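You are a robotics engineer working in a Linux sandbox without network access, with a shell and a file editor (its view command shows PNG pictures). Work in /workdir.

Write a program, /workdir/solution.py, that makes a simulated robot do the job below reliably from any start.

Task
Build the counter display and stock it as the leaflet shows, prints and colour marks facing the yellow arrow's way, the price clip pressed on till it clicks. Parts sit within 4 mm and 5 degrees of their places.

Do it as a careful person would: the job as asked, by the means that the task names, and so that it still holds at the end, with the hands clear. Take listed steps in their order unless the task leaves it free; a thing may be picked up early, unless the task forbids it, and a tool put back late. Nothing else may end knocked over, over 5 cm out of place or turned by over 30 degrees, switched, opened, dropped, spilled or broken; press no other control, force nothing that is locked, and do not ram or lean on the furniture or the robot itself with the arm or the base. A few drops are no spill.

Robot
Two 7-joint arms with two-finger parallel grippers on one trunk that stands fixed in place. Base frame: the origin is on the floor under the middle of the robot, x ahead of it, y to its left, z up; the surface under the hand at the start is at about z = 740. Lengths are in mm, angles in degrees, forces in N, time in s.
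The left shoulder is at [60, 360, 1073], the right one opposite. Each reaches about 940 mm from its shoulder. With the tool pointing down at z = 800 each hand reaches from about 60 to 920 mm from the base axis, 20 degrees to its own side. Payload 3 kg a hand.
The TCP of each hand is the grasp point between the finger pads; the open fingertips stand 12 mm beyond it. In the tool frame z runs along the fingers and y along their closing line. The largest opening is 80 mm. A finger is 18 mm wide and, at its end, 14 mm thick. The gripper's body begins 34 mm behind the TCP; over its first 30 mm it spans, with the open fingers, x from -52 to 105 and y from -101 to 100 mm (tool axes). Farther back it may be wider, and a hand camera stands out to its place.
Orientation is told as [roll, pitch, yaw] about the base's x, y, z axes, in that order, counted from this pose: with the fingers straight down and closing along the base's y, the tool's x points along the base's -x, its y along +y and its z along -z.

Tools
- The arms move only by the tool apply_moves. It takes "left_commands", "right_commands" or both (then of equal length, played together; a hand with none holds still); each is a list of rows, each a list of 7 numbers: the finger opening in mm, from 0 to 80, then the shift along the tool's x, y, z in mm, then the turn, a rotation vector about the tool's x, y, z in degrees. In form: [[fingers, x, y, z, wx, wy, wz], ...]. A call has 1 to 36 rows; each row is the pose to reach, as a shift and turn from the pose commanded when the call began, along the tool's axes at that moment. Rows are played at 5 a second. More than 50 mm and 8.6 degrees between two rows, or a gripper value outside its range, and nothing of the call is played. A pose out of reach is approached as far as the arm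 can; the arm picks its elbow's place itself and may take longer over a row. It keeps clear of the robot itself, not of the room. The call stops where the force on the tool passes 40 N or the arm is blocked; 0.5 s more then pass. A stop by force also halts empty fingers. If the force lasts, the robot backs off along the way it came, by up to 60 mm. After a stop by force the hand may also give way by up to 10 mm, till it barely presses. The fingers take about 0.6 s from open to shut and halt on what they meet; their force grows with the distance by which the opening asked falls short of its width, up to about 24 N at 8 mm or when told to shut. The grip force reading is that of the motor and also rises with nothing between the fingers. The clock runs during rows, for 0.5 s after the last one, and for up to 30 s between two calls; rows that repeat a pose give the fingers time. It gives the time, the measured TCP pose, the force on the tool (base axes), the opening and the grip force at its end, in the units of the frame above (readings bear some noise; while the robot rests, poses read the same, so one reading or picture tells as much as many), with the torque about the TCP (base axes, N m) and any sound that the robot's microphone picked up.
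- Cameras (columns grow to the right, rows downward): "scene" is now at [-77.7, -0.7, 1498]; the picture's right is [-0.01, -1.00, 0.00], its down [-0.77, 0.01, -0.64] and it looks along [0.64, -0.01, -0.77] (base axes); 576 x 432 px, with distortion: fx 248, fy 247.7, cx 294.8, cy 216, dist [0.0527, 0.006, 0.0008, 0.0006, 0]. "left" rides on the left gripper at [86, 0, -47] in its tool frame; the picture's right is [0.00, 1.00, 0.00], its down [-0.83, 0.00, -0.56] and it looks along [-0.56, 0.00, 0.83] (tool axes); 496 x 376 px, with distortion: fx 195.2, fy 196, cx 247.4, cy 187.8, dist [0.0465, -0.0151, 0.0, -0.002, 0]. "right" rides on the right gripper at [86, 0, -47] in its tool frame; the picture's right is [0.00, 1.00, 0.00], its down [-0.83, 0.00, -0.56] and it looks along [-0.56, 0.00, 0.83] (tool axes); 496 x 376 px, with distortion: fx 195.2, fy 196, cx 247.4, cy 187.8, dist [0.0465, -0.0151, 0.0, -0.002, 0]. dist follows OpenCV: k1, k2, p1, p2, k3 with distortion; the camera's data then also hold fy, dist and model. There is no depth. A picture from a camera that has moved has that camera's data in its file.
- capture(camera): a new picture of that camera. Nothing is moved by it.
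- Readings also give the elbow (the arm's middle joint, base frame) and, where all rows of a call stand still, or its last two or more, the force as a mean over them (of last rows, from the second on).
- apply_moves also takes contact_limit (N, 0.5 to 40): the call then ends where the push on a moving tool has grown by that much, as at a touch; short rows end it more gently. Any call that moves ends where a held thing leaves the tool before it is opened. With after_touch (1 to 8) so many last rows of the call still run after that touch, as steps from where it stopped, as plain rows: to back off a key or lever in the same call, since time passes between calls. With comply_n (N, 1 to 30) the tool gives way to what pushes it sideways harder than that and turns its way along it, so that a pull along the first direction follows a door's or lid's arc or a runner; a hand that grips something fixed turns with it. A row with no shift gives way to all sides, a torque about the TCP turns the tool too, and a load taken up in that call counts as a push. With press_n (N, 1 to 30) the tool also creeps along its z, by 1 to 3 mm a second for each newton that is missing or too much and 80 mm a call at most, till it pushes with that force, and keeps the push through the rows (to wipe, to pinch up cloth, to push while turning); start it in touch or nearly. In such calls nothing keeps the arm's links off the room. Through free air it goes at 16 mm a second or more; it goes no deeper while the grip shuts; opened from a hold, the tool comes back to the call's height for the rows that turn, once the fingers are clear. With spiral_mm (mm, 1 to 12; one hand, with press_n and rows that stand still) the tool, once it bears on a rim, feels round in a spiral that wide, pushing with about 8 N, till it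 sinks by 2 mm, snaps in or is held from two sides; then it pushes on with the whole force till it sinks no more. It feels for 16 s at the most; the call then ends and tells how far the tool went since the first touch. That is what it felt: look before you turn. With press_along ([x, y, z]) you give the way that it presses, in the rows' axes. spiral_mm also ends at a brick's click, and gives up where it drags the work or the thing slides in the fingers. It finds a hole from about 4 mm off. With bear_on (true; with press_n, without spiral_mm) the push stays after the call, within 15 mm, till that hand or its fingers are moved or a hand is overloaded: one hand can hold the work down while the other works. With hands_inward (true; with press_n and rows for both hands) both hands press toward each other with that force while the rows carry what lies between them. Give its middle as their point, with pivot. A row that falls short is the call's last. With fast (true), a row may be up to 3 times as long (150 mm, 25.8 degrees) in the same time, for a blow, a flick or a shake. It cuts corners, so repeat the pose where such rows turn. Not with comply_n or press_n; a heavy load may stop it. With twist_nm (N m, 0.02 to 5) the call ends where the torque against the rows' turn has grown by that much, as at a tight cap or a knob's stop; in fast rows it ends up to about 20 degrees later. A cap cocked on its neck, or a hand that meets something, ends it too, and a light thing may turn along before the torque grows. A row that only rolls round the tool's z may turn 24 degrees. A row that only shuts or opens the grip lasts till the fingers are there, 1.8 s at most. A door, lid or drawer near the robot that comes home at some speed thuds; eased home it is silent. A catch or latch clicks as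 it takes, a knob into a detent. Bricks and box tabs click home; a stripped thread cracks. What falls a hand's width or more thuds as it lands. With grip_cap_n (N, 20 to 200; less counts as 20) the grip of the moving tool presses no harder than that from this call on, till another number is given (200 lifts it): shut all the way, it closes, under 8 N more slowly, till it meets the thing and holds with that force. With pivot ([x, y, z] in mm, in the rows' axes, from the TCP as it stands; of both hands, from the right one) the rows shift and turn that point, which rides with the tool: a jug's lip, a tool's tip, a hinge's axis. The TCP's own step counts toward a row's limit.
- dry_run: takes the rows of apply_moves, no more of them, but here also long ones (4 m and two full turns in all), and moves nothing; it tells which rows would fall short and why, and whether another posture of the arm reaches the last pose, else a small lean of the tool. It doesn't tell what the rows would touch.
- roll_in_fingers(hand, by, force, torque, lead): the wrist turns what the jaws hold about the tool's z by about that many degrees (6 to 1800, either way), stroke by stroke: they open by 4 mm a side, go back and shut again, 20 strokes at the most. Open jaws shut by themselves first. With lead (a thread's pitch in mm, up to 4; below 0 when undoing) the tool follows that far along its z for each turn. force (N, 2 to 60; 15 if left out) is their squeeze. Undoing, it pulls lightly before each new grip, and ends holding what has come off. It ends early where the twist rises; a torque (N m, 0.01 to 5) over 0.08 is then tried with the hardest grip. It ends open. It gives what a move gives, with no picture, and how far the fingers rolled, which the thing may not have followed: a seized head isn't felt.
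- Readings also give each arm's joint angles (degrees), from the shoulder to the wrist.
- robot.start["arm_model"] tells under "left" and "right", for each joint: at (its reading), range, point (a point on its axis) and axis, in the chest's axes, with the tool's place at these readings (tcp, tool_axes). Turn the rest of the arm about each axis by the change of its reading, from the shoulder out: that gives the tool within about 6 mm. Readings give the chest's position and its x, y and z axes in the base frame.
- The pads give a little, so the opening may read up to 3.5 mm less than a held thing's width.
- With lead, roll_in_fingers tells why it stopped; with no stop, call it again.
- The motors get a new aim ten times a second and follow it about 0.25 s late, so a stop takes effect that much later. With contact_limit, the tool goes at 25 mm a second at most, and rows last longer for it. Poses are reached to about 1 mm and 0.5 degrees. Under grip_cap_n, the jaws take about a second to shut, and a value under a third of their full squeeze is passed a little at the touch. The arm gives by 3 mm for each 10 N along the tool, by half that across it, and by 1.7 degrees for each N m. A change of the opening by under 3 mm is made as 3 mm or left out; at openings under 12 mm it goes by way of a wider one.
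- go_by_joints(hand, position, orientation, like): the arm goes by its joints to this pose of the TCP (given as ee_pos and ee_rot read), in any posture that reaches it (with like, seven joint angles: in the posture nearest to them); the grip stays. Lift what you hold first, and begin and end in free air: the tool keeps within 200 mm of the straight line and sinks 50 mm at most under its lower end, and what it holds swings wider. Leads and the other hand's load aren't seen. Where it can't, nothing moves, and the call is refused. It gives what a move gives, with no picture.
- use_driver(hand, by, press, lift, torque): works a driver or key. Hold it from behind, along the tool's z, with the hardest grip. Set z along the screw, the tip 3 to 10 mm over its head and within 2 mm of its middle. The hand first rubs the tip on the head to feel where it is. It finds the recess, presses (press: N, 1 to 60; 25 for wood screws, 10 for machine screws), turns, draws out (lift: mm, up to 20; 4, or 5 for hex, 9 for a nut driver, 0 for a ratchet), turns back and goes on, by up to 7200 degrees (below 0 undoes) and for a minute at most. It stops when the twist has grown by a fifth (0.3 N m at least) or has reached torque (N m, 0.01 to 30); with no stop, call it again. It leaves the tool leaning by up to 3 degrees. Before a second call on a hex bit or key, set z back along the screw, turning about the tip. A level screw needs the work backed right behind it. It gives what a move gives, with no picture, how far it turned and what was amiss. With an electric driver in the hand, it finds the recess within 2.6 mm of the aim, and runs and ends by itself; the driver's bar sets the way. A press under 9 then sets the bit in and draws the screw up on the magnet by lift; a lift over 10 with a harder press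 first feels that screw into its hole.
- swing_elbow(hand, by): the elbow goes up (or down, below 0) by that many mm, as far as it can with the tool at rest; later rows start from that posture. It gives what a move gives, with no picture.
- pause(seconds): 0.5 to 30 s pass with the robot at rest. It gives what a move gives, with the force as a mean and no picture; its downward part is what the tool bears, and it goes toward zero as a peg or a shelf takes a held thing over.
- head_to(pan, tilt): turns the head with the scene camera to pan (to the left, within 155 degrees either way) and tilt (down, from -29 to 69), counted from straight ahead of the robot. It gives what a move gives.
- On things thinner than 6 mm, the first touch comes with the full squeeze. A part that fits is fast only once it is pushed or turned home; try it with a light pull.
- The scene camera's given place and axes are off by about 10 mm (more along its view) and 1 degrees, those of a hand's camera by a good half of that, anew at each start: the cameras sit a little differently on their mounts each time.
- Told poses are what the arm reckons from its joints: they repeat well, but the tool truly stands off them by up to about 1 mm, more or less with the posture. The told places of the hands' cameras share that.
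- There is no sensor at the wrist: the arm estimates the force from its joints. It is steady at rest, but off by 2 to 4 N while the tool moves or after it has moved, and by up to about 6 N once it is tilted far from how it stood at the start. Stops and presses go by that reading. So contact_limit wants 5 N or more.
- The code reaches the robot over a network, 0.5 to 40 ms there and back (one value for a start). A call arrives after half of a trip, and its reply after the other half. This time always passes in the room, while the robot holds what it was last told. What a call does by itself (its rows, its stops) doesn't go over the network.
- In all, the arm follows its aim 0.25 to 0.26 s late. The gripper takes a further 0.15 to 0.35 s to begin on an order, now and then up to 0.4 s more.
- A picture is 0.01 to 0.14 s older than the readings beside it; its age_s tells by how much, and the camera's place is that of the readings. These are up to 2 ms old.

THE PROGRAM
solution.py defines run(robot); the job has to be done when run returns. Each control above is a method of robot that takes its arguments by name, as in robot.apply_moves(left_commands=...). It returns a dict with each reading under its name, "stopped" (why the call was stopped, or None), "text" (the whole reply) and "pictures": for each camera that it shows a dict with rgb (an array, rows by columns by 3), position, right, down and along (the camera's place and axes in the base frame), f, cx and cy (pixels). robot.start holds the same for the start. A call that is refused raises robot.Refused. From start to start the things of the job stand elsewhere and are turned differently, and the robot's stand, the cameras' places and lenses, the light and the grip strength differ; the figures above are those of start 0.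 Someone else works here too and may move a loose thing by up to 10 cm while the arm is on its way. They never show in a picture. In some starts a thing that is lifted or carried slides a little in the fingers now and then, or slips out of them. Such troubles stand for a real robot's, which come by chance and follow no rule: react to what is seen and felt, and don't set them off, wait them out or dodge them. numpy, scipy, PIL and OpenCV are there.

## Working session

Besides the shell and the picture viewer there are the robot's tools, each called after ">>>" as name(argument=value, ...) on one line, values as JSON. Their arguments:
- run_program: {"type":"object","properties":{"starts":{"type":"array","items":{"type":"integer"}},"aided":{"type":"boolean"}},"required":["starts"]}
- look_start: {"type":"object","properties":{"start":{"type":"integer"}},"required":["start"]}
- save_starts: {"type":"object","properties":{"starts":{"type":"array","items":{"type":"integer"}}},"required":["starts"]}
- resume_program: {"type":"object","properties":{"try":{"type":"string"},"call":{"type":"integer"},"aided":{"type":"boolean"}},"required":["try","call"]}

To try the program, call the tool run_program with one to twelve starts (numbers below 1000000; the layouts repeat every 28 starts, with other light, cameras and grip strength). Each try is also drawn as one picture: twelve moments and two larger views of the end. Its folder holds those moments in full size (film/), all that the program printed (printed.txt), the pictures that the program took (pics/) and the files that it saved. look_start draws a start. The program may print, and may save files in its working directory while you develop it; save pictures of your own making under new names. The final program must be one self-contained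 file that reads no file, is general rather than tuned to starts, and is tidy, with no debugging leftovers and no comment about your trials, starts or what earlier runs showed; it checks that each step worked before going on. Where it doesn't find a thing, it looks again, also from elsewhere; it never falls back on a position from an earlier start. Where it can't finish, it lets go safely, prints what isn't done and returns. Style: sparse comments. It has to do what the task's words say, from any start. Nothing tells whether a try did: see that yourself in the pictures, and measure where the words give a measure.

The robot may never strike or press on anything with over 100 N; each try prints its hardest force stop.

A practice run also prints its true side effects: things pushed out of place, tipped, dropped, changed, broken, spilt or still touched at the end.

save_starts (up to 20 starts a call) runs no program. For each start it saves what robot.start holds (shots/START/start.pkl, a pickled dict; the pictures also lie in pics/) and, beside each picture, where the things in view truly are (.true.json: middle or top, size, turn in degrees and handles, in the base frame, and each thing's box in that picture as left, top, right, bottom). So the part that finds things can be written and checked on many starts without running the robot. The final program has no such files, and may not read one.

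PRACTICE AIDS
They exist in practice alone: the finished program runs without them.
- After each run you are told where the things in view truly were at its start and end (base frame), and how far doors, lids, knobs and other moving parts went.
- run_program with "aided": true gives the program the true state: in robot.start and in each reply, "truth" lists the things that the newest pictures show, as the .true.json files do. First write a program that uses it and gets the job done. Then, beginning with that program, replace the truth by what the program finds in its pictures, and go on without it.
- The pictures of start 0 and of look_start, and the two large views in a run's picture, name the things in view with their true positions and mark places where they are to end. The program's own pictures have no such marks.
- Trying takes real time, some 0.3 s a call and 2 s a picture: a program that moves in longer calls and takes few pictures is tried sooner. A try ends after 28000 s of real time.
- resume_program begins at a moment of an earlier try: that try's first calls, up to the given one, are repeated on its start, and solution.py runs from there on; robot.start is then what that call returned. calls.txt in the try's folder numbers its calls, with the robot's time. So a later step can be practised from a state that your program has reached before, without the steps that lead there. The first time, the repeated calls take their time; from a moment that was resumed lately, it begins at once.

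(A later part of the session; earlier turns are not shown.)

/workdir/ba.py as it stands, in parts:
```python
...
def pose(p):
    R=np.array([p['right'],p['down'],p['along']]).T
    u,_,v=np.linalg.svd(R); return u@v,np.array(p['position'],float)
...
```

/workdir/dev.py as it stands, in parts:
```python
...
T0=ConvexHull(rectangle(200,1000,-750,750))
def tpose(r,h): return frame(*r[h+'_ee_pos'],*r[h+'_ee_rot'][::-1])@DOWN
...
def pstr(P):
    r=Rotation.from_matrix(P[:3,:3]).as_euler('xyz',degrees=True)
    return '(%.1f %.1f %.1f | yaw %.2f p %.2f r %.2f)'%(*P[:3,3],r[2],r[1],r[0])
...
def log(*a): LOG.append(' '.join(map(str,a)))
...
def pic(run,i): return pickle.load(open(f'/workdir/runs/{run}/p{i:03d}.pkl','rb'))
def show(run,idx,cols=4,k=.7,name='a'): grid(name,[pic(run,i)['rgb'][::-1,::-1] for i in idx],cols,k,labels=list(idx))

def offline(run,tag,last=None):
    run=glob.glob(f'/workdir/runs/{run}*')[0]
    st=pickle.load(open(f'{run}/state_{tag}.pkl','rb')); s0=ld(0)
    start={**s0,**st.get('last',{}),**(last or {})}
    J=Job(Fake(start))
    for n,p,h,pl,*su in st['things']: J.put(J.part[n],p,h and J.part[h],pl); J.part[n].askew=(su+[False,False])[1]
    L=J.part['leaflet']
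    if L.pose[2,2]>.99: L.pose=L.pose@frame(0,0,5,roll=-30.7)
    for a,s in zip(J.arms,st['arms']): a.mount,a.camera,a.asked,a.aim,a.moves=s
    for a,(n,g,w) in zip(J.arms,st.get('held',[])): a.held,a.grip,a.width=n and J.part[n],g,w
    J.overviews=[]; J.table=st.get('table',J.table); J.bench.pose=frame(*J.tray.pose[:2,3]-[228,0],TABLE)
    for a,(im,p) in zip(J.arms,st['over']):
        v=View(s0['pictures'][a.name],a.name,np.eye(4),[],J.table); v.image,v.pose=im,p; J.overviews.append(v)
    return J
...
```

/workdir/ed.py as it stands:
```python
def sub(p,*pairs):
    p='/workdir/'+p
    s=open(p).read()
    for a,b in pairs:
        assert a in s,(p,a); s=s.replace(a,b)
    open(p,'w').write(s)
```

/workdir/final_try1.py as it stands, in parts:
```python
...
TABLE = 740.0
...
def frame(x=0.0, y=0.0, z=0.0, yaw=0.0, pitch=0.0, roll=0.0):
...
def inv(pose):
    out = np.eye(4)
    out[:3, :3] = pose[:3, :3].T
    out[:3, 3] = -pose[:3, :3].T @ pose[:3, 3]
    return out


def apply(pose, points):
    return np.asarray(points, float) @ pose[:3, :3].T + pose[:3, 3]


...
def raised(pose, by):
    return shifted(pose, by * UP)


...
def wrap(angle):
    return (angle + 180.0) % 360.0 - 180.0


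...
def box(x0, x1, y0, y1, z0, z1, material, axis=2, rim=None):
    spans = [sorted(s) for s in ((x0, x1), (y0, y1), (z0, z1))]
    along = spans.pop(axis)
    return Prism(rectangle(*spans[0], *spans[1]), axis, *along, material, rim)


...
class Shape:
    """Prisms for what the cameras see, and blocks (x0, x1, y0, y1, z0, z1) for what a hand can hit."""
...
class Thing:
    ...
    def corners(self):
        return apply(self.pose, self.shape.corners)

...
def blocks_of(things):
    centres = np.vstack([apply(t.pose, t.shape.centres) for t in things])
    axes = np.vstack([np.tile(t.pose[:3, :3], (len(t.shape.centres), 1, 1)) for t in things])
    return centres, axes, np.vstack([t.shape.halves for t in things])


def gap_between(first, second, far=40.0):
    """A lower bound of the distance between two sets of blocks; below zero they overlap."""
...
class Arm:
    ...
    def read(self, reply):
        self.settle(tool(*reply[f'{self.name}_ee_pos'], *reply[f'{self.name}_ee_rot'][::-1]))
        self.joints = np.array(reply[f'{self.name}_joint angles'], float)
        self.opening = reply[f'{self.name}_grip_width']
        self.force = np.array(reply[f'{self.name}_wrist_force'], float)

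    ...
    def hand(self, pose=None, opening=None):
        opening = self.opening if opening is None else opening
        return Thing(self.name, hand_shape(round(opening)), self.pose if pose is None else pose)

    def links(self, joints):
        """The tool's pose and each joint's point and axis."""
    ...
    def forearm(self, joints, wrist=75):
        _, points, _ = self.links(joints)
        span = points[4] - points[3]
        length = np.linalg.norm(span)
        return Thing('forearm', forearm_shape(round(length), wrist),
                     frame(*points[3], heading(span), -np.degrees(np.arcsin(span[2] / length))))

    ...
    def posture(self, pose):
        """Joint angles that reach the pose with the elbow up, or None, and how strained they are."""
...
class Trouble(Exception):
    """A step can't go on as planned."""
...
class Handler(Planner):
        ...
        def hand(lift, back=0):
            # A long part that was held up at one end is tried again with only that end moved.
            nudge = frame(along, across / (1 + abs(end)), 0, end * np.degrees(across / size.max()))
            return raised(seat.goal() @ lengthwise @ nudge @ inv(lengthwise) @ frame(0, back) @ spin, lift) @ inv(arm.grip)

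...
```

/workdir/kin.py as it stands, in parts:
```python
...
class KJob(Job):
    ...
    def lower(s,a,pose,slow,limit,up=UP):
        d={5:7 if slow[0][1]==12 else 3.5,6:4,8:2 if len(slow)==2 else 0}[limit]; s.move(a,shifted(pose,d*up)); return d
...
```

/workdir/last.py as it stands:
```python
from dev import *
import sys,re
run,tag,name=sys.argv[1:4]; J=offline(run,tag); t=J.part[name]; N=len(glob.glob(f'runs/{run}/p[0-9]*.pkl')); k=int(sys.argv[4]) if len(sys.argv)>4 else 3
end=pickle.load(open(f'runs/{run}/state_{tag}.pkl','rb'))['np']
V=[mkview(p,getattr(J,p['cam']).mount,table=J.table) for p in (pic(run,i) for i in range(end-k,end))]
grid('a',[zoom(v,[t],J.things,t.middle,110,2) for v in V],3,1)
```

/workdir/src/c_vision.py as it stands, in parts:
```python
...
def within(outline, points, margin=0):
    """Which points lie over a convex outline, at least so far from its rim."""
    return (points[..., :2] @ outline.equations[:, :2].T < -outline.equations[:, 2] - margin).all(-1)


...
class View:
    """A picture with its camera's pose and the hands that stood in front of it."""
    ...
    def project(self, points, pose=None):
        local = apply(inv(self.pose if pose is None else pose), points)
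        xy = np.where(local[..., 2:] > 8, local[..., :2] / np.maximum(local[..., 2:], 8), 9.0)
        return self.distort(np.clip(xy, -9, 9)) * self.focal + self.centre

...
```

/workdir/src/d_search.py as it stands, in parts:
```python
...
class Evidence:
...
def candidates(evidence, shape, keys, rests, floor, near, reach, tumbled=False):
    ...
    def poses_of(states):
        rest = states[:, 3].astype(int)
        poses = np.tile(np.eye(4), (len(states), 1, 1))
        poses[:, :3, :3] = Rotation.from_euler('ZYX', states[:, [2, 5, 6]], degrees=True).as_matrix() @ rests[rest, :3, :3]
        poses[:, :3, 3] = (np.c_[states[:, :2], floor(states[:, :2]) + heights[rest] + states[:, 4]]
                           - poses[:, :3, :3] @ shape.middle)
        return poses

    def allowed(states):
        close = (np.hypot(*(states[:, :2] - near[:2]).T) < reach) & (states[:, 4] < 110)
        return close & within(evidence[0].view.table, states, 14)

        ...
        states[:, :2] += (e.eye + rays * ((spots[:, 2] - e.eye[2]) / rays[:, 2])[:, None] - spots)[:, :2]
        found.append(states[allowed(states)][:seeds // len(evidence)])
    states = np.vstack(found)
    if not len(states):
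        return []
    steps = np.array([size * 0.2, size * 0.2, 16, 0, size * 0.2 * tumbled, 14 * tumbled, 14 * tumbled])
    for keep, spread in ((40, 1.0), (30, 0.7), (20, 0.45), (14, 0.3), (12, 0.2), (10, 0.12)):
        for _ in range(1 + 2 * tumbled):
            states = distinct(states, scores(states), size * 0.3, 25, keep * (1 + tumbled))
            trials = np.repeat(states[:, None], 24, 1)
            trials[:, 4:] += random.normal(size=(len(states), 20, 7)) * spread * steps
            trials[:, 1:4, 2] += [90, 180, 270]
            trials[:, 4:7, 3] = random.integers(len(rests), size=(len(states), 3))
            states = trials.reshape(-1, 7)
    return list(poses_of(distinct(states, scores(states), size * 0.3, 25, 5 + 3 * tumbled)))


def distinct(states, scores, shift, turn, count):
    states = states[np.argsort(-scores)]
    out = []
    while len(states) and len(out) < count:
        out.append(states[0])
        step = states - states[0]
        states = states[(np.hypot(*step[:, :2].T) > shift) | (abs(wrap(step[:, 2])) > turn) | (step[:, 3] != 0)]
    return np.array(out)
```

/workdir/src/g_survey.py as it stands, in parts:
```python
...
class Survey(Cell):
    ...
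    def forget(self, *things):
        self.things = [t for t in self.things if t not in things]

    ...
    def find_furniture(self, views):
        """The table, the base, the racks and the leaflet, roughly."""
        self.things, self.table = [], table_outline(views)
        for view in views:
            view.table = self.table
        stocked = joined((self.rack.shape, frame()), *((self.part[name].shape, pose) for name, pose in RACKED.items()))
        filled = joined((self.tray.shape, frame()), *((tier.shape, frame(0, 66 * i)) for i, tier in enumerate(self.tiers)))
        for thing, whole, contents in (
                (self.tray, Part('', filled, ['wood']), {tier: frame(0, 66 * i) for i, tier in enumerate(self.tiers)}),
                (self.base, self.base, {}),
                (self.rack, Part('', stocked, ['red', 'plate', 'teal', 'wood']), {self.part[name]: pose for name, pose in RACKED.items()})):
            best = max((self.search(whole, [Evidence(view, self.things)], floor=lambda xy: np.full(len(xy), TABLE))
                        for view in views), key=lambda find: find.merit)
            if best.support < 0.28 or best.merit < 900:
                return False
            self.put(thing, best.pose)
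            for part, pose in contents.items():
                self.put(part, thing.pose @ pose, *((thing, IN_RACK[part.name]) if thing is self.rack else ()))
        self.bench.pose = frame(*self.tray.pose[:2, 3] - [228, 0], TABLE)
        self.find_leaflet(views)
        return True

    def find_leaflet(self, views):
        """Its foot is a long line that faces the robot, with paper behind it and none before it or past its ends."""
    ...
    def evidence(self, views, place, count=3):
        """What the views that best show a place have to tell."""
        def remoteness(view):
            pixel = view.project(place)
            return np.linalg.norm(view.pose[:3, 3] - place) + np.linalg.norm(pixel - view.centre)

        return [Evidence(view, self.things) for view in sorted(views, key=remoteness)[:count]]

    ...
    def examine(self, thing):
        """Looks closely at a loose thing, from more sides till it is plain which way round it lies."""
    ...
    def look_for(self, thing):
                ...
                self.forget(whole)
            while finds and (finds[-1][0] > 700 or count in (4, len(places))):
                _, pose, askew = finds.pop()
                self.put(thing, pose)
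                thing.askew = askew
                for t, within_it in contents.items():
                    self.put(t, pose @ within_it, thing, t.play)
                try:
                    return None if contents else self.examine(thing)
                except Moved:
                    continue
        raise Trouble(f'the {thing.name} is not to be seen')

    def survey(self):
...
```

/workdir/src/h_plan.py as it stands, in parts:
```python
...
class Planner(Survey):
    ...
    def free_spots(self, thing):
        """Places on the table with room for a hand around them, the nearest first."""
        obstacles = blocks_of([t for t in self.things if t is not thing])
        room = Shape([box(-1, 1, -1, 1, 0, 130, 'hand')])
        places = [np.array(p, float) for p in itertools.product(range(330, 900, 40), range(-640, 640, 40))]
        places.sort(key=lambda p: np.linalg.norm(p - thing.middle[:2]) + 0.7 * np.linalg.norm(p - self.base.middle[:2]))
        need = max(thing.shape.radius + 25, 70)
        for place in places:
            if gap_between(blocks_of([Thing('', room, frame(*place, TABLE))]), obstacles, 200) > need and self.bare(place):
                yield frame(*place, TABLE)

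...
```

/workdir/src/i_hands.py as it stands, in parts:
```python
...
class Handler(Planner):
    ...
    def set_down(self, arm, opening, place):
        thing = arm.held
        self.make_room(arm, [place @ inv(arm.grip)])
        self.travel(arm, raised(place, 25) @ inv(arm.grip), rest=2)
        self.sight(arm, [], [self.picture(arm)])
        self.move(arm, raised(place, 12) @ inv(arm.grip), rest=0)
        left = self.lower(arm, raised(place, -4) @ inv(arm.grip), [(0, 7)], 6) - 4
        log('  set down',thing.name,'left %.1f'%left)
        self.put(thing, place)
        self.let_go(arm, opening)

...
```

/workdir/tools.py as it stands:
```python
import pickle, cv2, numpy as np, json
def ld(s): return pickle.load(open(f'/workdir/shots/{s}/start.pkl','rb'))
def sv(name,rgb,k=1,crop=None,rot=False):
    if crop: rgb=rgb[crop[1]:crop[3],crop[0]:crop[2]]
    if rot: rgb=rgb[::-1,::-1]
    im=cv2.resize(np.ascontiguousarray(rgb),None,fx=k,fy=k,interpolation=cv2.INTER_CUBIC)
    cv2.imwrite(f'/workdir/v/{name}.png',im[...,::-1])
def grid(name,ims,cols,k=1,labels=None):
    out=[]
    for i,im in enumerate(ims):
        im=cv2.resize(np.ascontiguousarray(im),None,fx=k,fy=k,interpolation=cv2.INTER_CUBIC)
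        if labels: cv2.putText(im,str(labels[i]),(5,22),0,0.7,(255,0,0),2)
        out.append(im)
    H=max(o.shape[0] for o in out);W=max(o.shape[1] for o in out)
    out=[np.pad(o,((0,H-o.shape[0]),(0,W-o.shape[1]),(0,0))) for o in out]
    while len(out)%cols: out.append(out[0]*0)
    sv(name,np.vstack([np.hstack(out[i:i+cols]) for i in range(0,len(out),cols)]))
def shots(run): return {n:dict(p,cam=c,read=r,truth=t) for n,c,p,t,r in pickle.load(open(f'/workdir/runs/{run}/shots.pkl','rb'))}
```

View /workdir/v/a.png

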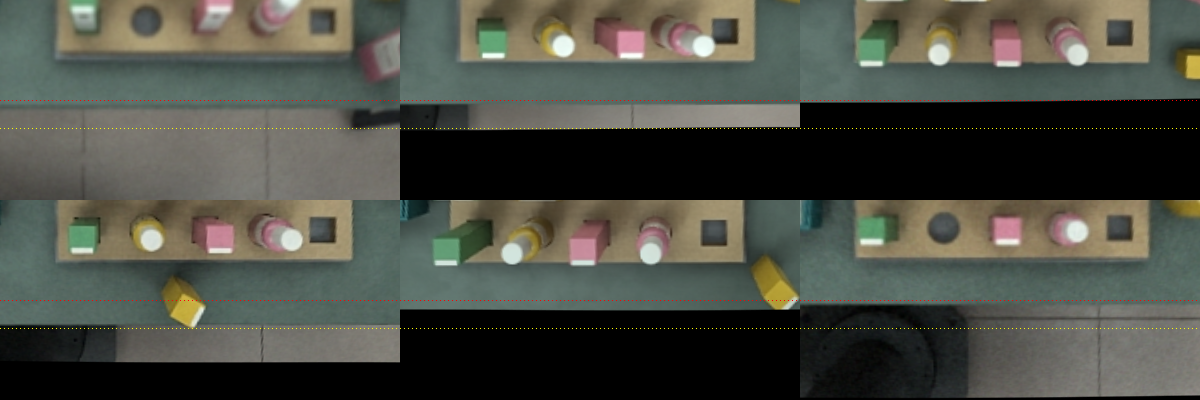

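```bash
cd /workdir && python - <<'E'
from ed import sub
sub('src/d_search.py',('''        return close & within(evidence[0].view.table, states, 14)''','''        return close & within(evidence[0].view.table, states)'''),
('''            states = distinct(states, scores(states), size * 0.3, 25, keep * (1 + tumbled))''','''            states = distinct(states, scores(states), size, keep * (1 + tumbled), 0.15 * tumbled)'''),
('''    return list(poses_of(distinct(states, scores(states), size * 0.3, 25, 5 + 3 * tumbled)))


def distinct(states, scores, shift, turn, count):
    states = states[np.argsort(-scores)]
    out = []
    while len(states) and len(out) < count:
        out.append(states[0])
        step = states - states[0]
        states = states[(np.hypot(*step[:, :2].T) > shift) | (abs(wrap(step[:, 2])) > turn) | (step[:, 3] != 0)]
    return np.array(out)''','''    return list(poses_of(distinct(states, scores(states), size, 5 + 3 * tumbled, 0.15 * tumbled)))


def distinct(states, scores, size, count, crowding):
    """The best states that differ from each other; each one taken lowers the scores around it by a share."""
    out = []
    while len(states) and len(out) < count:
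        out.append(states[scores.argmax()])
        step = states - out[-1]
        far = np.hypot(*step[:, :2].T) / size
        keep = (far > 0.3) | (abs(wrap(step[:, 2])) > 25) | (step[:, 3] != 0)
        states, scores = states[keep], (scores - crowding * abs(scores) * (far < 1.2))[keep]
    return np.array(out)'''))
sub('src/g_survey.py',('''        self.bench.pose = frame(*self.tray.pose[:2, 3] - [228, 0], TABLE)
        self.find_leaflet(views)''','''        self.bench.pose = frame(*self.tray.pose[:2, 3] - [228, 0], TABLE)
        self.table = ConvexHull(np.maximum(self.table.points, [self.tray.pose[0, 3] - 208, -np.inf]))
        for view in views:
            view.table = self.table
        self.find_leaflet(views)'''),
('''                try:
                    return None if contents else self.examine(thing)
                except Moved:
                    continue
''','''                try:
                    return None if contents else self.examine(thing)
                except (Moved, Trouble):
                    self.forget(thing)
'''))
sub('src/h_plan.py',('''        places = [np.array(p, float) for p in itertools.product(range(330, 900, 40), range(-640, 640, 40))]
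''','''        places = np.mgrid[330:900:40, -640:640:40].reshape(2, -1).T
        places = list(places[within(self.table, places, thing.shape.radius + 25)])
'''))
sub('src/i_hands.py',('''        left = self.lower(arm, raised(place, -4) @ inv(arm.grip), [(0, 7)], 6) - 4
        log('  set down',thing.name,'left %.1f'%left)
''','''        left = self.lower(arm, raised(place, -9) @ inv(arm.grip), [(0, 12)], 6) - 9
        log('  set down',thing.name,'left %.1f'%left)
        if left < -8.3:
            raise Trouble(f'nothing bears the {thing.name}')
'''))
sub('dev.py',('''J.bench.pose=frame(*J.tray.pose[:2,3]-[228,0],TABLE)
    for a,(im''','''J.bench.pose=frame(*J.tray.pose[:2,3]-[228,0],TABLE); J.table=ConvexHull(np.maximum(J.table.points,[J.tray.pose[0,3]-208,-np.inf]))
    for a,(im'''))
sub('kin.py',("6:4,8","6:9,8"))
E
cat devstate.py | head -30; OMP_NUM_THREADS=1 python fallen.py 2>&1 > o2.txt; diff <(cut -c1-28,41- o1.txt| sed 's/ [0-9]s//') <(cut -c1-28,41- o2.txt | sed 's/ [0-9]s//') | grep "^>"
```

```text
import os,traceback
def save_state(J,tag):
    st=dict(bench=J.bench.pose,table=J.table,n=J.robot.n,np=J.robot.np,things=[(t.name,t.pose,t.host and t.host.name,t.play,t.sure,t.askew) for t in J.things],arms=[(a.mount,a.camera,a.asked,a.aim,a.moves) for a in J.arms],
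            last={k:v for k,v in J.robot.last.items() if k not in('pictures','truth')},model=J.robot.start['arm_model'],held=[(a.held and a.held.name,a.grip,getattr(a,'width',0)) for a in J.arms],
            over=[(v.image,v.pose) for v in getattr(J,'overviews',[])])
    _pk.dump(st,open('state_%s.pkl'%tag,'wb'))
def load_state(J,path):
    st=_pk.load(open(path,'rb'))
    for n,p,h,pl,*su in st['things']: J.put(J.part[n],p,h and J.part[h],pl); J.part[n].sure,J.part[n].askew=(su+[False,False])[:2]
    L=J.part['leaflet']
    if L.pose[2,2]>.99: L.pose=L.pose@frame(0,0,5,roll=-30.7)
    for a,s in zip(J.arms,st['arms']): a.mount,a.camera,a.asked,a.aim,a.moves=s
    J.robot.n=st['n']; J.overviews=[]; J.bench.pose=frame(*J.tray.pose[:2,3]-[228,0],TABLE); J.table=st.get('table',J.table)
    for a,(im,p) in zip(J.arms,st['over']):
        v=View(J.robot.start['pictures'][a.name],a.name,np.eye(4),[],J.table); v.image,v.pose=im,p; J.overviews.append(v)

_sight=Job.sight
def _sight2(J,arm,hosts,views):
    d=dict(np=J.robot.np,nv=len(views),cams=[v.camera for v in views],arm=arm.name,held=arm.held.name,hosts=[h.name for h in hosts],grip=arm.grip,poses=[a.pose for a in J.arms],joints=[a.joints for a in J.arms],
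        things=[(t.name,t.pose,t.host and t.host.name,t.play) for t in J.things],shape=(arm.held.shape.high-arm.held.shape.low)/(arm.held.usual.high-arm.held.usual.low))
    r=_sight(J,arm,hosts,views); d['after']={t.name:t.pose for t in J.things}
    _pk.dump(d,open('sight_%03d.pkl'%d['np'],'wb')); return r
Job.sight=_sight2
> 034_start5 clip             askew z747 true z752 d30 err 6
```

```bash
cd /workdir && sed -i 's/J.table=st.get(.table.,J.table)$/J.table=ConvexHull(np.maximum(st["table"].points,[J.tray.pose[0,3]-208,-np.inf]))/' devstate.py && python an.py 034_start10 | cut -c1-520; awk '/== step 9/,/== step 10/' runs/034_start10/log.txt | grep -E "found|plan|MOVED|DROP|set down|FAIL" | cut -c1-140; python last.py 034_start10 109 "yellow cream" 3
```

```text
##### 034_start10
  0 clip @50 | DROP; plan clip left 6.4
  6 cream tier @297 | set down cream tier left 0.1
  7 pink cream @344 | DROP; plan cream left 2.4
  8 green cream @398 | DROP; plan cream left 0.9
  9 yellow cream @451 | FAIL Trouble('there is no way to take the yellow cream') fetch:2426 < install:2446 < run:2562 t1351; DROP; plan serum left 1.2; DROP; plan serum left 1.2; set down green serum left 0.1; plan serum left 0.7; DROP; plan serum left 0.7; set down yellow serum left 0.3; plan balm left 0.5; DROP; plan balm right 4.3; set down green lip balm left -0.8; plan balm right 2.2; DROP; plan balm right 2.4; set down pink lip balm l
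  14 green lip balm @824 | MOVED the green lip balm could not be reached by the fingers; MOVED the green lip balm could not be reached by the fingers; MOVED the green lip balm could not be reached by the fingers; MOVED the green lip balm could not be reached by the fingers; MOVED the green lip balm could not be reached by the fingers; MOVED the green lip balm could not be reached by the fingers; MOVED the green lip balm could not be reached by
  15 yellow lip balm @1036 | DROP; plan balm left 8.9; slid -1 0 4 -0 -3 0 0.67; set down yellow lip balm left -2.1; plan balm right 2.3; rechk -2 5 0 0 0 0 0.67
  17 topper @1146 | FAIL Trouble('there is no way to take the topper') fetch:2426 < install:2446 < run:2562 t2134; DROP
  plan yellow cream left 1.3 (0.0 0.0 73.0 | 0.0 0.0 0.0) of 95
  DROP yellow cream (355.6 -77.8 903.3 | -90.3 -0.0 0.1)
  MOVED the yellow cream has left the fingers
  found yellow cream 1778 0.62 0.51 (366.6 -79.7 762.0 | -90.0 0.0 -90.0) 
  found yellow cream 2313 0.51 0.58 (365.8 -78.6 762.0 | -89.9 0.0 -90.0) 
  plan green serum left 1.2 (0.0 0.0 70.5 | 0.0 -9.0 0.0) of 388
  DROP green serum (335.2 -183.0 874.9 | 176.2 0.0 0.2)
  MOVED the green serum has left the fingers
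  found green serum 863 0.62 0.61 (333.3 -182.8 749.0 | 91.2 0.0 0.0) 
  found green serum 1185 0.54 0.68 (332.9 -183.8 749.0 | 114.8 0.0 0.0) 
  plan green serum left 1.2 (0.0 0.0 70.5 | 0.0 -9.0 0.0) of 384
  set down green serum left 0.1
  plan yellow serum left 0.7 (0.0 0.0 70.5 | 0.0 0.0 0.0) of 364
  DROP yellow serum (276.3 -93.0 887.6 | -89.9 0.0 0.0)
  MOVED the yellow serum has left the fingers
  found yellow serum 487 0.30 0.53 (275.0 -93.9 749.0 | 90.2 0.0 0.0) 
  found yellow serum 567 0.24 0.54 (274.9 -93.6 749.0 | -175.9 0.0 0.0) 
  found yellow serum 850 0.33 0.66 (275.2 -92.8 749.0 | 144.4 0.0 0.0) 
  found yellow serum 1126 0.48 0.68 (275.0 -93.4 749.0 | -129.9 0.0 0.0) 
  plan yellow serum left 0.7 (0.0 0.0 70.5 | 0.0 0.0 0.0) of 361
  set down yellow serum left 0.3
  plan green lip balm left 0.5 (0.0 0.0 61.0 | -90.0 -9.0 0.0) of 401
  DROP green lip balm (292.1 3.4 883.4 | -90.2 0.1 -0.2)
  MOVED the green lip balm has left the fingers
  found green lip balm 1319 0.48 0.74 (292.8 1.5 745.6 | -90.5 -18.2 0.7) askew
  found green lip balm 3514 0.52 0.70 (291.8 0.8 746.9 | -90.9 -18.8 0.2) askew
  plan green lip balm right 4.3 (0.0 0.0 61.0 | 90.0 -9.0 0.0) of 152
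  set down green lip balm left -0.8
  plan pink lip balm right 2.2 (0.0 0.0 61.0 | -90.0 -30.0 0.0) of 406
  DROP pink lip balm (276.4 -151.7 892.2 | -90.2 -0.1 0.0)
  MOVED the pink lip balm has left the fingers
  found pink lip balm 1100 0.66 0.73 (274.4 -151.1 749.0 | -90.7 0.0 0.0) 
  found pink lip balm 1283 0.73 0.73 (273.8 -150.7 749.0 | -90.8 0.0 0.0) 
  plan pink lip balm right 2.4 (0.0 0.0 61.0 | -90.0 -30.0 0.0) of 410
  set down pink lip balm left -0.5
  plan pink serum left 1.5 (0.0 0.0 70.5 | 0.0 -9.0 0.0) of 243
  DROP pink serum (276.2 -203.6 902.0 | -143.5 0.0 -0.2)
  MOVED the pink serum has left the fingers
  found pink serum 661 0.64 0.52 (274.6 -205.0 749.0 | -10.6 0.0 0.0) 
  found pink serum 839 0.52 0.54 (274.8 -205.0 749.0 | -35.8 0.0 0.0) 
  found pink serum 893 0.76 0.60 (274.8 -204.1 749.0 | -9.7 0.0 0.0) 
FAIL Trouble('there is no way to take the yellow cream') fetch:2426 < install:2446 < run:2562
```

View /workdir/v/a.png

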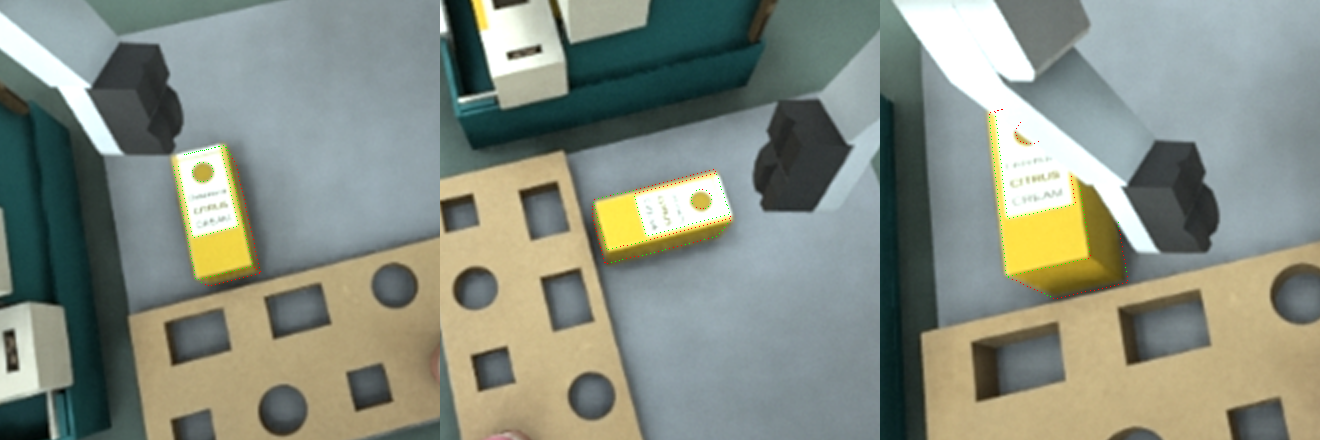

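```bash
cd /workdir && awk '/== step 14/,/== step 15/' runs/034_start10/log.txt | grep -v -E "dry every|search|tumbled|turns" | cut -c1-190 | head -22;  awk '/== step 14/,/== step 15/' runs/034_start10/log.txt | grep -E "found|plan|recheck|contact_limit': 8"| cut -c1-140 | tail -12; python last.py 034_start10 117 "topper" 3; python - <<'E'
from dev import *
show('034_start10',[int(l.split('-> p')[1]) for l in open('runs/034_start10/log.txt').read().split('== step 14')[1].split('\n') if '-> p' in l][:3],3,1,'b')
E
```

```text
== step 14 green lip balm call 824
#826 apply l t1538 n19 [430.8, 569.5, 1141.0] [0.0, 0.2, 0.3] w 79.5 F [0.8, 1.6, -2.2]  
#828 apply r t1543 n20 [428.3, -570.3, 1140.3] [-0.1, 0.0, 0.1] w 36.3 F [-2.1, -1.3, -1.6]  
  plan green lip balm right 3.6 (0.0 0.0 61.0 | 90.0 -18.0 0.0) of 12
#830 apply r t1544 n2 [428.3, -570.3, 1140.3] [-0.2, 0.1, 0.0] w 36.3 F [-2.0, -1.3, -1.6]  
#832 apply r t1548 n19 [689.5, 39.9, 851.2] [-1.1, -17.8, -0.1] w 36.3 F [-0.2, -0.6, -0.3]  
#833 capture right -> p150
  recheck green lip balm 0.81 [-1.2 -1.2  0.   0.   0.   0.1]
#834 apply r t1549 n1 [688.3, 40.6, 829.1] [-0.8, -18.1, 0.0] w 36.3 F [-2.2, -0.8, 0.7]  
#835 apply r t1552 n15 [694.6, 44.1, 824.5] [-1.3, -19.1, 0.9] w 36.3 F [-0.1, -0.4, -0.4] {'contact_limit': 8} stopped in row 14 (right hand): the arm was blocked (forearm
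#836 apply r t1553 n2 [687.6, 41.5, 849.2] [-0.5, -17.7, 0.0] w 36.3 F [-0.5, 0.4, -0.6]  
  MOVED the green lip balm could not be reached by the fingers
#838 apply r t1557 n18 [427.5, -569.0, 1142.8] [-0.3, -0.1, -0.3] w 36.3 F [-0.4, 1.3, -2.0]  
#840 apply l t1561 n16 [681.7, 64.2, 934.2] [-75.0, 12.4, 0.0] w 79.5 F [-0.4, 0.2, 0.0]  
#841 capture left -> p151
#843 apply l t1564 n12 [665.3, 41.2, 935.5] [-0.2, 12.1, 0.4] w 79.5 F [1.0, 2.6, -1.3]  
#844 capture left -> p152
  found green lip balm 1325 0.45 0.77 (688.4 41.2 740.0 | -90.6 0.0 0.0) 
#846 apply l t1568 n8 [671.7, 37.1, 850.0] [15.0, -14.0, -0.1] w 79.5 F [1.9, 2.6, -1.0]  
#847 capture left -> p153
  found green lip balm 1834 0.38 0.75 (688.4 41.2 740.0 | -90.8 0.0 0.0) 
#849 apply l t1573 n16 [429.1, 569.8, 1140.5] [0.1, 0.2, 0.2] w 79.5 F [3.0, 0.5, -1.3]  
  found green lip balm 1612 0.39 0.72 (688.9 40.9 740.0 | -90.8 0.0 0.0) 
  plan green lip balm right 3.6 (0.0 0.0 61.0 | 90.0 -18.0 0.0) of 12
  recheck green lip balm 0.85 [-0.5 -0.2  0.   0.   0.   0.1]
#984 apply r t1770 n15 [694.0, 45.6, 821.2] [-1.4, -18.9, 0.9] w 36.3 F [-1.7, -0.6, -1.7] {'contact_limit': 8} stopped in row 14 (right han
  found green lip balm 1251 0.43 0.75 (688.3 41.2 740.0 | -90.8 0.0 0.0) 
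  found green lip balm 1665 0.37 0.71 (688.2 40.9 740.0 | -90.8 0.0 0.0) 
  plan green lip balm right 3.6 (0.0 0.0 61.0 | 90.0 -18.0 0.0) of 12
  recheck green lip balm 0.86 [-0.5 -0.3  0.   0.   0.   0.1]
#1005 apply r t1801 n15 [688.7, 41.3, 801.1] [-0.7, -17.8, 0.0] w 36.3 F [-0.2, -0.3, -1.5] {'contact_limit': 8} 
#1015 apply r t1821 n13 [343.9, 142.5, 866.5] [-1.9, -17.8, 0.5] w 21.1 F [-2.4, 0.4, 1.0] {'contact_limit': 8} stopped in row 6 (right hand
#1022 apply r t1828 n13 [344.0, 143.1, 866.6] [-1.9, -17.4, 0.4] w 21.1 F [-2.0, 0.9, 1.1] {'contact_limit': 8} stopped in row 7 (right hand
#1029 apply r t1836 n13 [338.4, 144.9, 846.7] [-1.4, -18.8, 0.7] w 21.1 F [-1.7, -1.2, 3.0] {'contact_limit': 8} 
```

View /workdir/v/a.png

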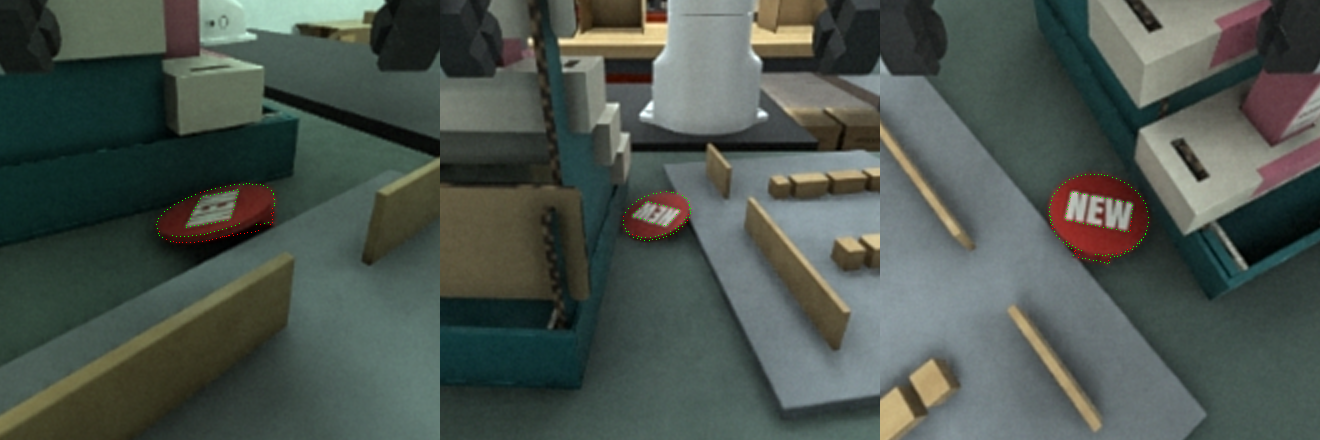

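View /workdir/v/b.png

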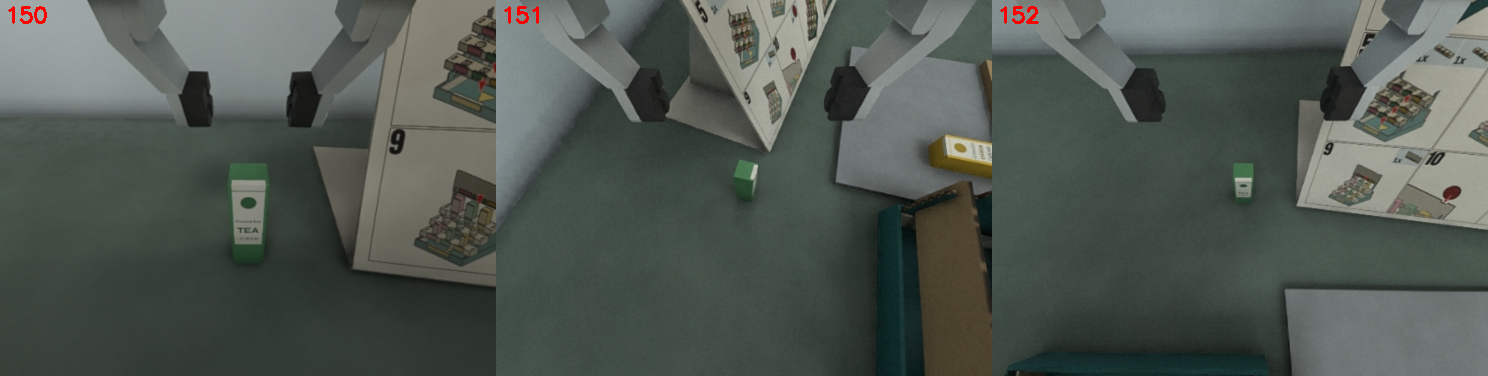

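```bash
cd /workdir && grep -n -i "blocked" runs/034_start10/calls.txt | head -3 | cut -c1-300; grep -n "def leaflet_shape" -A8 src/b_models.py; sed -n 138,160p src/b_models.py; cat > t35.py <<'E'
from dev import *
J=offline('034_start10',14); a=J.right; p=pic('034_start10',150); j=np.array(p['read']['right_joint angles']); print(j,p['read']['right_elbow'])
H=tpose(p['read'],'right'); print(a.posture(H)); L=J.part['leaflet']; print(pstr(L.pose),L.corners.round())
for dz in (0,-27):
  for nm,jj in (('real',j),('model',a.posture(H)[0])):
    for w in (75,115,130):
        f=a.forearm(jj,w); f.pose=raised(f.pose,dz); print(dz,nm,w,[(t.name,round(gap_between(blocks_of([f]),blocks_of([t]),200))) for t in J.things+[J.bench] if gap_between(blocks_of([f]),blocks_of([t]),200)<80])
print(a.links(j)[1].round())
h=a.hand(raised(H,-27),36); print('hand',[(t.name,round(gap_between(blocks_of([h]),blocks_of([t]),200))) for t in J.things if gap_between(blocks_of([h]),blocks_of([t]),200)<80])
E
python t35.py; ls runs/034_start10/film
```

```text
118:def leaflet_shape():
119-    return Shape([box(-211.7, 211.7, 0, 3, 0, 304, 'paper')], [(-215, 215, -2.5, 160, -10, 307)])
120-
121-
122-def bench_shape():
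123-    """The table top, its bin, the shelves and the wall, from the table's near edge before the tray."""
124-    return Shape([box(-90, 1300, -1000, 1400, -80, 0, 'table'), box(170, 620, 860, 1250, 0, 110, 'white'),
125-                  box(520, 1300, -1000, 1400, 615, 1200, 'white'), box(780, 1300, -1000, 1400, 0, 615, 'white')])
126-
PALM = [(-23, 23, -102, 102, -70, -34), (-28, 28, -99, 99, -125, -70), (-53, -23, -18, 18, -84, -44),
        (-50, 50, -50, 50, -190, -110), (-62, 62, -100, 100, -150, -118), (-70, 70, -70, 70, -290, -190),
        (23, 80, -7, 7, -100, -68), (70, 114, -19, 19, -86, -47)]


@functools.cache
def palm_shape():
    return Shape([box(*b, 'hand') for b in PALM])


@functools.cache
def hand_shape(opening):
    """A hand with its wrist and camera, in the tool's frame."""
    parts, blocks = palm_shape().prisms[:6], PALM[:]
    y = opening / 2
    for s in (-1, 1):
        parts += [box(-9, 9, s * y, s * (y + 14), -7, 12, 'hand'),
                  Prism([(s * (y + a), z) for a, z in ((6, -7), (15, -7), (27, -34), (12, -34))], 0, -11, 11, 'hand')]
        blocks += [(-9, 9, s * y, s * (y + 14), -5, 12), (-10, 10, s * y, s * (y + 17), -13, -5),
                   (-11, 11, s * (y + 5), s * (y + 22), -23, -13), (-11, 11, s * (y + 5), s * (y + 27), -34, -23)]
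    return Shape(parts, blocks)
[ 25.4  44.8   9.4  89.6 -29.7  34.2  55.4] [308.1, -228.0, 1240.1]
(array([ 38.06,  44.3 ,  -5.52,  90.76, -12.62,  31.19,  45.73]), 0.033625648719790735)
(637.4 -242.8 745.0 | yaw -98.05 p 0.00 r -30.70) [[ 667.  -33.  745.]
 [ 608. -452.  745.]
 [ 610. -453.  743.]
 [ 670.  -34.  743.]
 [ 821.  -55. 1006.]
 [ 761. -474. 1006.]
 [ 764. -475. 1005.]
 [ 823.  -55. 1005.]]
0 real 75 [('far wing', 35)]
0 real 115 [('far wing', 35), ('green cream', 78)]
0 real 130 [('far wing', 35), ('green cream', 63)]
0 model 75 [('far wing', 27)]
0 model 115 [('far wing', 27), ('green cream', 63)]
0 model 130 [('far wing', 27), ('green cream', 49)]
-27 real 75 [('far wing', 26), ('cream tier', 77)]
-27 real 115 [('far wing', 23), ('cream tier', 77), ('green cream', 78)]
-27 real 130 [('far wing', 23), ('cream tier', 76), ('green cream', 63)]
-27 model 75 [('far wing', 8), ('cream tier', 69)]
-27 model 115 [('far wing', 8), ('cream tier', 69), ('green cream', 63)]
-27 model 130 [('far wing', 8), ('cream tier', 69), ('green cream', 48)]
[[  60. -360. 1073.]
 [  60. -360. 1073.]
 [ 261. -264. 1297.]
 [ 308. -227. 1240.]
 [ 577.  -30. 1034.]
 [ 577.  -30. 1034.]
 [ 659.   41.  947.]]
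hand [('base', 70), ('brace', 63), ('far wing', 57), ('leaflet', 27), ('green lip balm', 7)]
00_0s.png
01_57s.png
02_144s.png
03_201s.png
04_315s.png
05_495s.png
06_760s.png
07_1014s.png
08_1255s.png
09_1469s.png
10_1814s.png
11_2134s.png
```

```bash
cd /workdir && grep -h -c "blocked" runs/0*/log.txt | paste -sd' '; grep "blocked" runs/0*/log.txt | grep -v 034_start10 | sed -E 's/F \[[^]]*\]//' | cut -c1-260 | head; python - <<'E'
from PIL import Image
a=[Image.open(f'/workdir/runs/034_start10/film/{n}') for n in('03_201s.png','09_1469s.png')]+[Image.open('/workdir/start0/pics/000_scene.png')]
print([i.size for i in a]); W=sum(i.size[0] for i in a); im=Image.new('RGB',(W,max(i.size[1] for i in a))); x=0
for i in a: im.paste(i,(x,0)); x+=i.size[0]
im.save('/workdir/v/a.png')
E
```

```text
0 0 0 0 0 0 0 0 0 0 0 0 0 0 0 0 0 0 0 0 0 0 0 0 0 0 0 0 0 0 0 0 0 0 0 0 0 0 0 0 0 0 0 0 0 0 0 0 0 0 0 3 0 0 0 4 0 0 0 0 0 0 0 0 0 1 0 0 0 8 0 0 0
runs/030_start29/log.txt:#618 apply r t993 n24 [667.0, -249.2, 1126.2] [132.0, -35.1, 0.3] w 80.1   stopped in row 23 (right hand): the arm was blocked; the com
runs/030_start29/log.txt:#620 apply r t994 n31 [656.9, -249.4, 1134.7] [131.6, -35.5, 0.8] w 80.1   stopped in row 2 (right hand): the arm was blocked; the comm
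runs/030_start29/log.txt:#622 apply r t996 n28 [644.6, -251.4, 1147.8] [131.4, -35.7, 1.0] w 80.1   stopped in row 2 (right hand): the arm was blocked (hand on 
runs/030_start37/log.txt:#468 apply l t733 n31 [637.6, -40.8, 1114.0] [-134.7, -18.3, 0.1] w 36.2   stopped in row 8 (left hand): the arm was blocked; the comma
runs/030_start37/log.txt:#470 apply l t735 n26 [632.4, -40.0, 1120.7] [-134.8, -18.4, -0.1] w 36.2   stopped in row 2 (left hand): the arm was blocked (hand on s
runs/030_start37/log.txt:#472 apply l t736 n26 [638.9, -40.1, 1138.3] [-134.9, -18.4, 0.0] w 36.2   stopped in row 3 (left hand): the arm was blocked; the comma
runs/030_start37/log.txt:#474 apply l t737 n26 [638.5, -39.9, 1138.3] [-134.8, -18.4, -0.2] w 36.2   stopped in row 2 (left hand): the arm was blocked (hand on s
runs/033_start22/log.txt:#600 apply l t930 n17 [523.3, 400.9, 818.4] [-2.1, -0.7, 1.0] w 21.9  {'contact_limit': 8} stopped in row 17 (left hand): the arm was blocked (forearm 
[(640, 400), (640, 400), (576, 432)]
```

View /workdir/v/a.png

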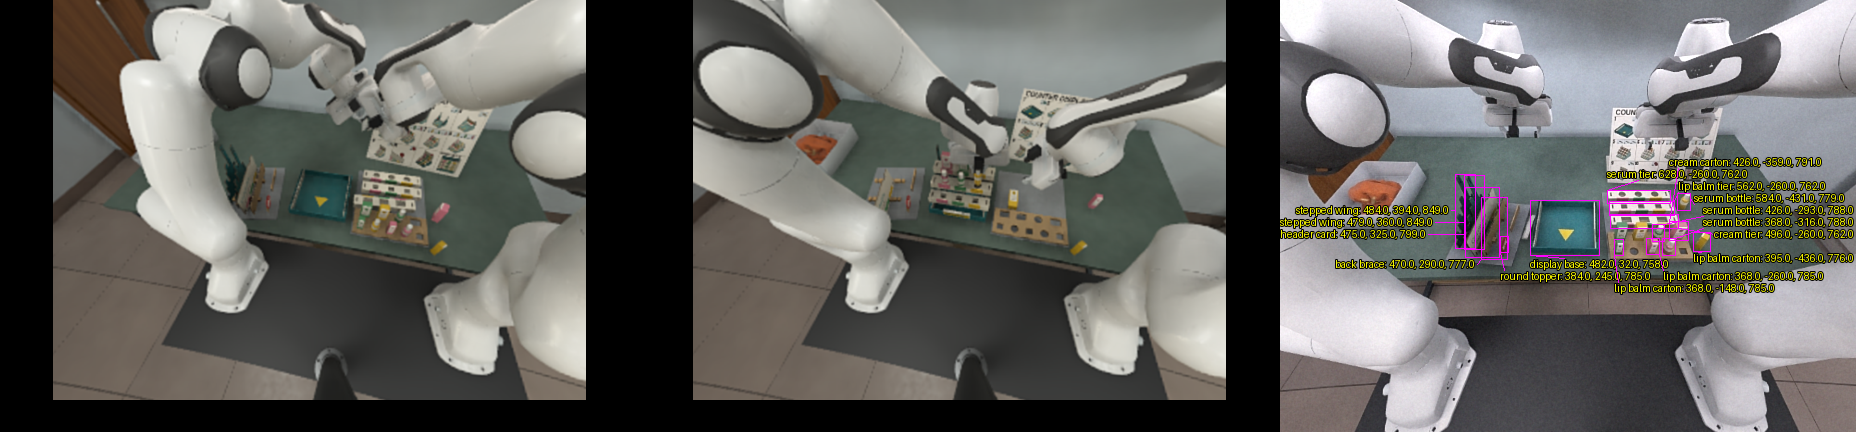

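```bash
cd /workdir && cat > t35.py <<'E'
from dev import *
import re
def forearm(a,joints,out=132,h=55,back=230):
    _,P,A=a.links(joints); x=(P[4]-P[3]); L=np.linalg.norm(x); x/=L
    y=A[5]*SG[a.name]; y=y-x*(x@y); y/=np.linalg.norm(y); F=np.eye(4); F[:3]=np.c_[x,y,np.cross(x,y),P[4]]
    return Thing('f',Shape([box(-L-60,55,-62,62,-62,62,'hand'),box(-back,55,40,out,-h,h,'hand')]),F)
J=offline('034_start10',14); s0=ld(0)
for a in J.arms: print(a.name,a.links(np.array(s0[a.name+'_joint angles']))[2][5].round(2),a.links(np.array(s0[a.name+'_joint angles']))[2][4].round(2))
SG={a.name:np.sign(-a.side*a.links(np.array(s0[a.name+'_joint angles']))[2][5][1]) for a in J.arms}; print(SG)
v=View(s0['pictures']['scene'],'scene',np.eye(4),[],T0)
im=cv2.resize(np.array(s0['pictures']['scene']['rgb']),None,fx=2,fy=2)
for a in J.arms:
    f=forearm(a,np.array(s0[a.name+'_joint angles']))
    for e in f.shape.ends:
        p=v.project(apply(f.pose,np.linspace(*e,12)))*2; cv2.polylines(im,[p.astype('i4')],False,(255,0,0),1)
grid('a',[im[:500]],1,1)
for run,step,call,dz in(('034_start10',14,835,-27),('033_start22',17,600,-48)):
    J=offline(run,step); L=open(f'runs/{run}/log.txt').read().split('\n#%d '%call)[0]; i=int(L.split('-> p')[-1][:3]); p=pic(run,i); a=getattr(J,p['cam']); j=np.array(p['read'][a.name+'_joint angles']); H=tpose(p['read'],a.name)
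    print(H[:3,3],j,a.posture(H)[0])
    for nm,jj in (('real',j),('model',a.posture(H)[0])):
        f=forearm(a,jj); f.pose=raised(f.pose,dz); print(run,nm,[(t.name,round(g)) for t in J.things if (g:=gap_between(blocks_of([f]),blocks_of([t]),200))<60])
E
python t35.py
```

```text
left [ 0.33  0.94 -0.  ] [-0.83  0.29  0.48]
right [-0.18  0.98 -0.  ] [ 0.85  0.16 -0.5 ]
{'left': np.float64(-1.0), 'right': np.float64(1.0)}
[689.5  39.9 851.2] [ 25.4  44.8   9.4  89.6 -29.7  34.2  55.4] [ 38.06  44.3   -5.52  90.76 -12.62  31.19  45.73]
034_start10 real [('brace', 53), ('far wing', -11), ('cream tier', 40)]
034_start10 model [('brace', 56), ('far wing', -12), ('cream tier', 38), ('green cream', 57)]
[516.2 398.7 853.7] [  4.8   9.1  -9.1 145.7  -0.4  25.3  -6.2] [ -3.99   9.03  -0.75 145.66  -3.49  25.35  -3.99]
033_start22 real [('header', -14), ('near wing', -3), ('cream tier', 55), ('pink cream', 16), ('green cream', 57)]
033_start22 model [('header', -11), ('near wing', -2), ('cream tier', 54), ('pink cream', 18), ('green cream', 59)]
```

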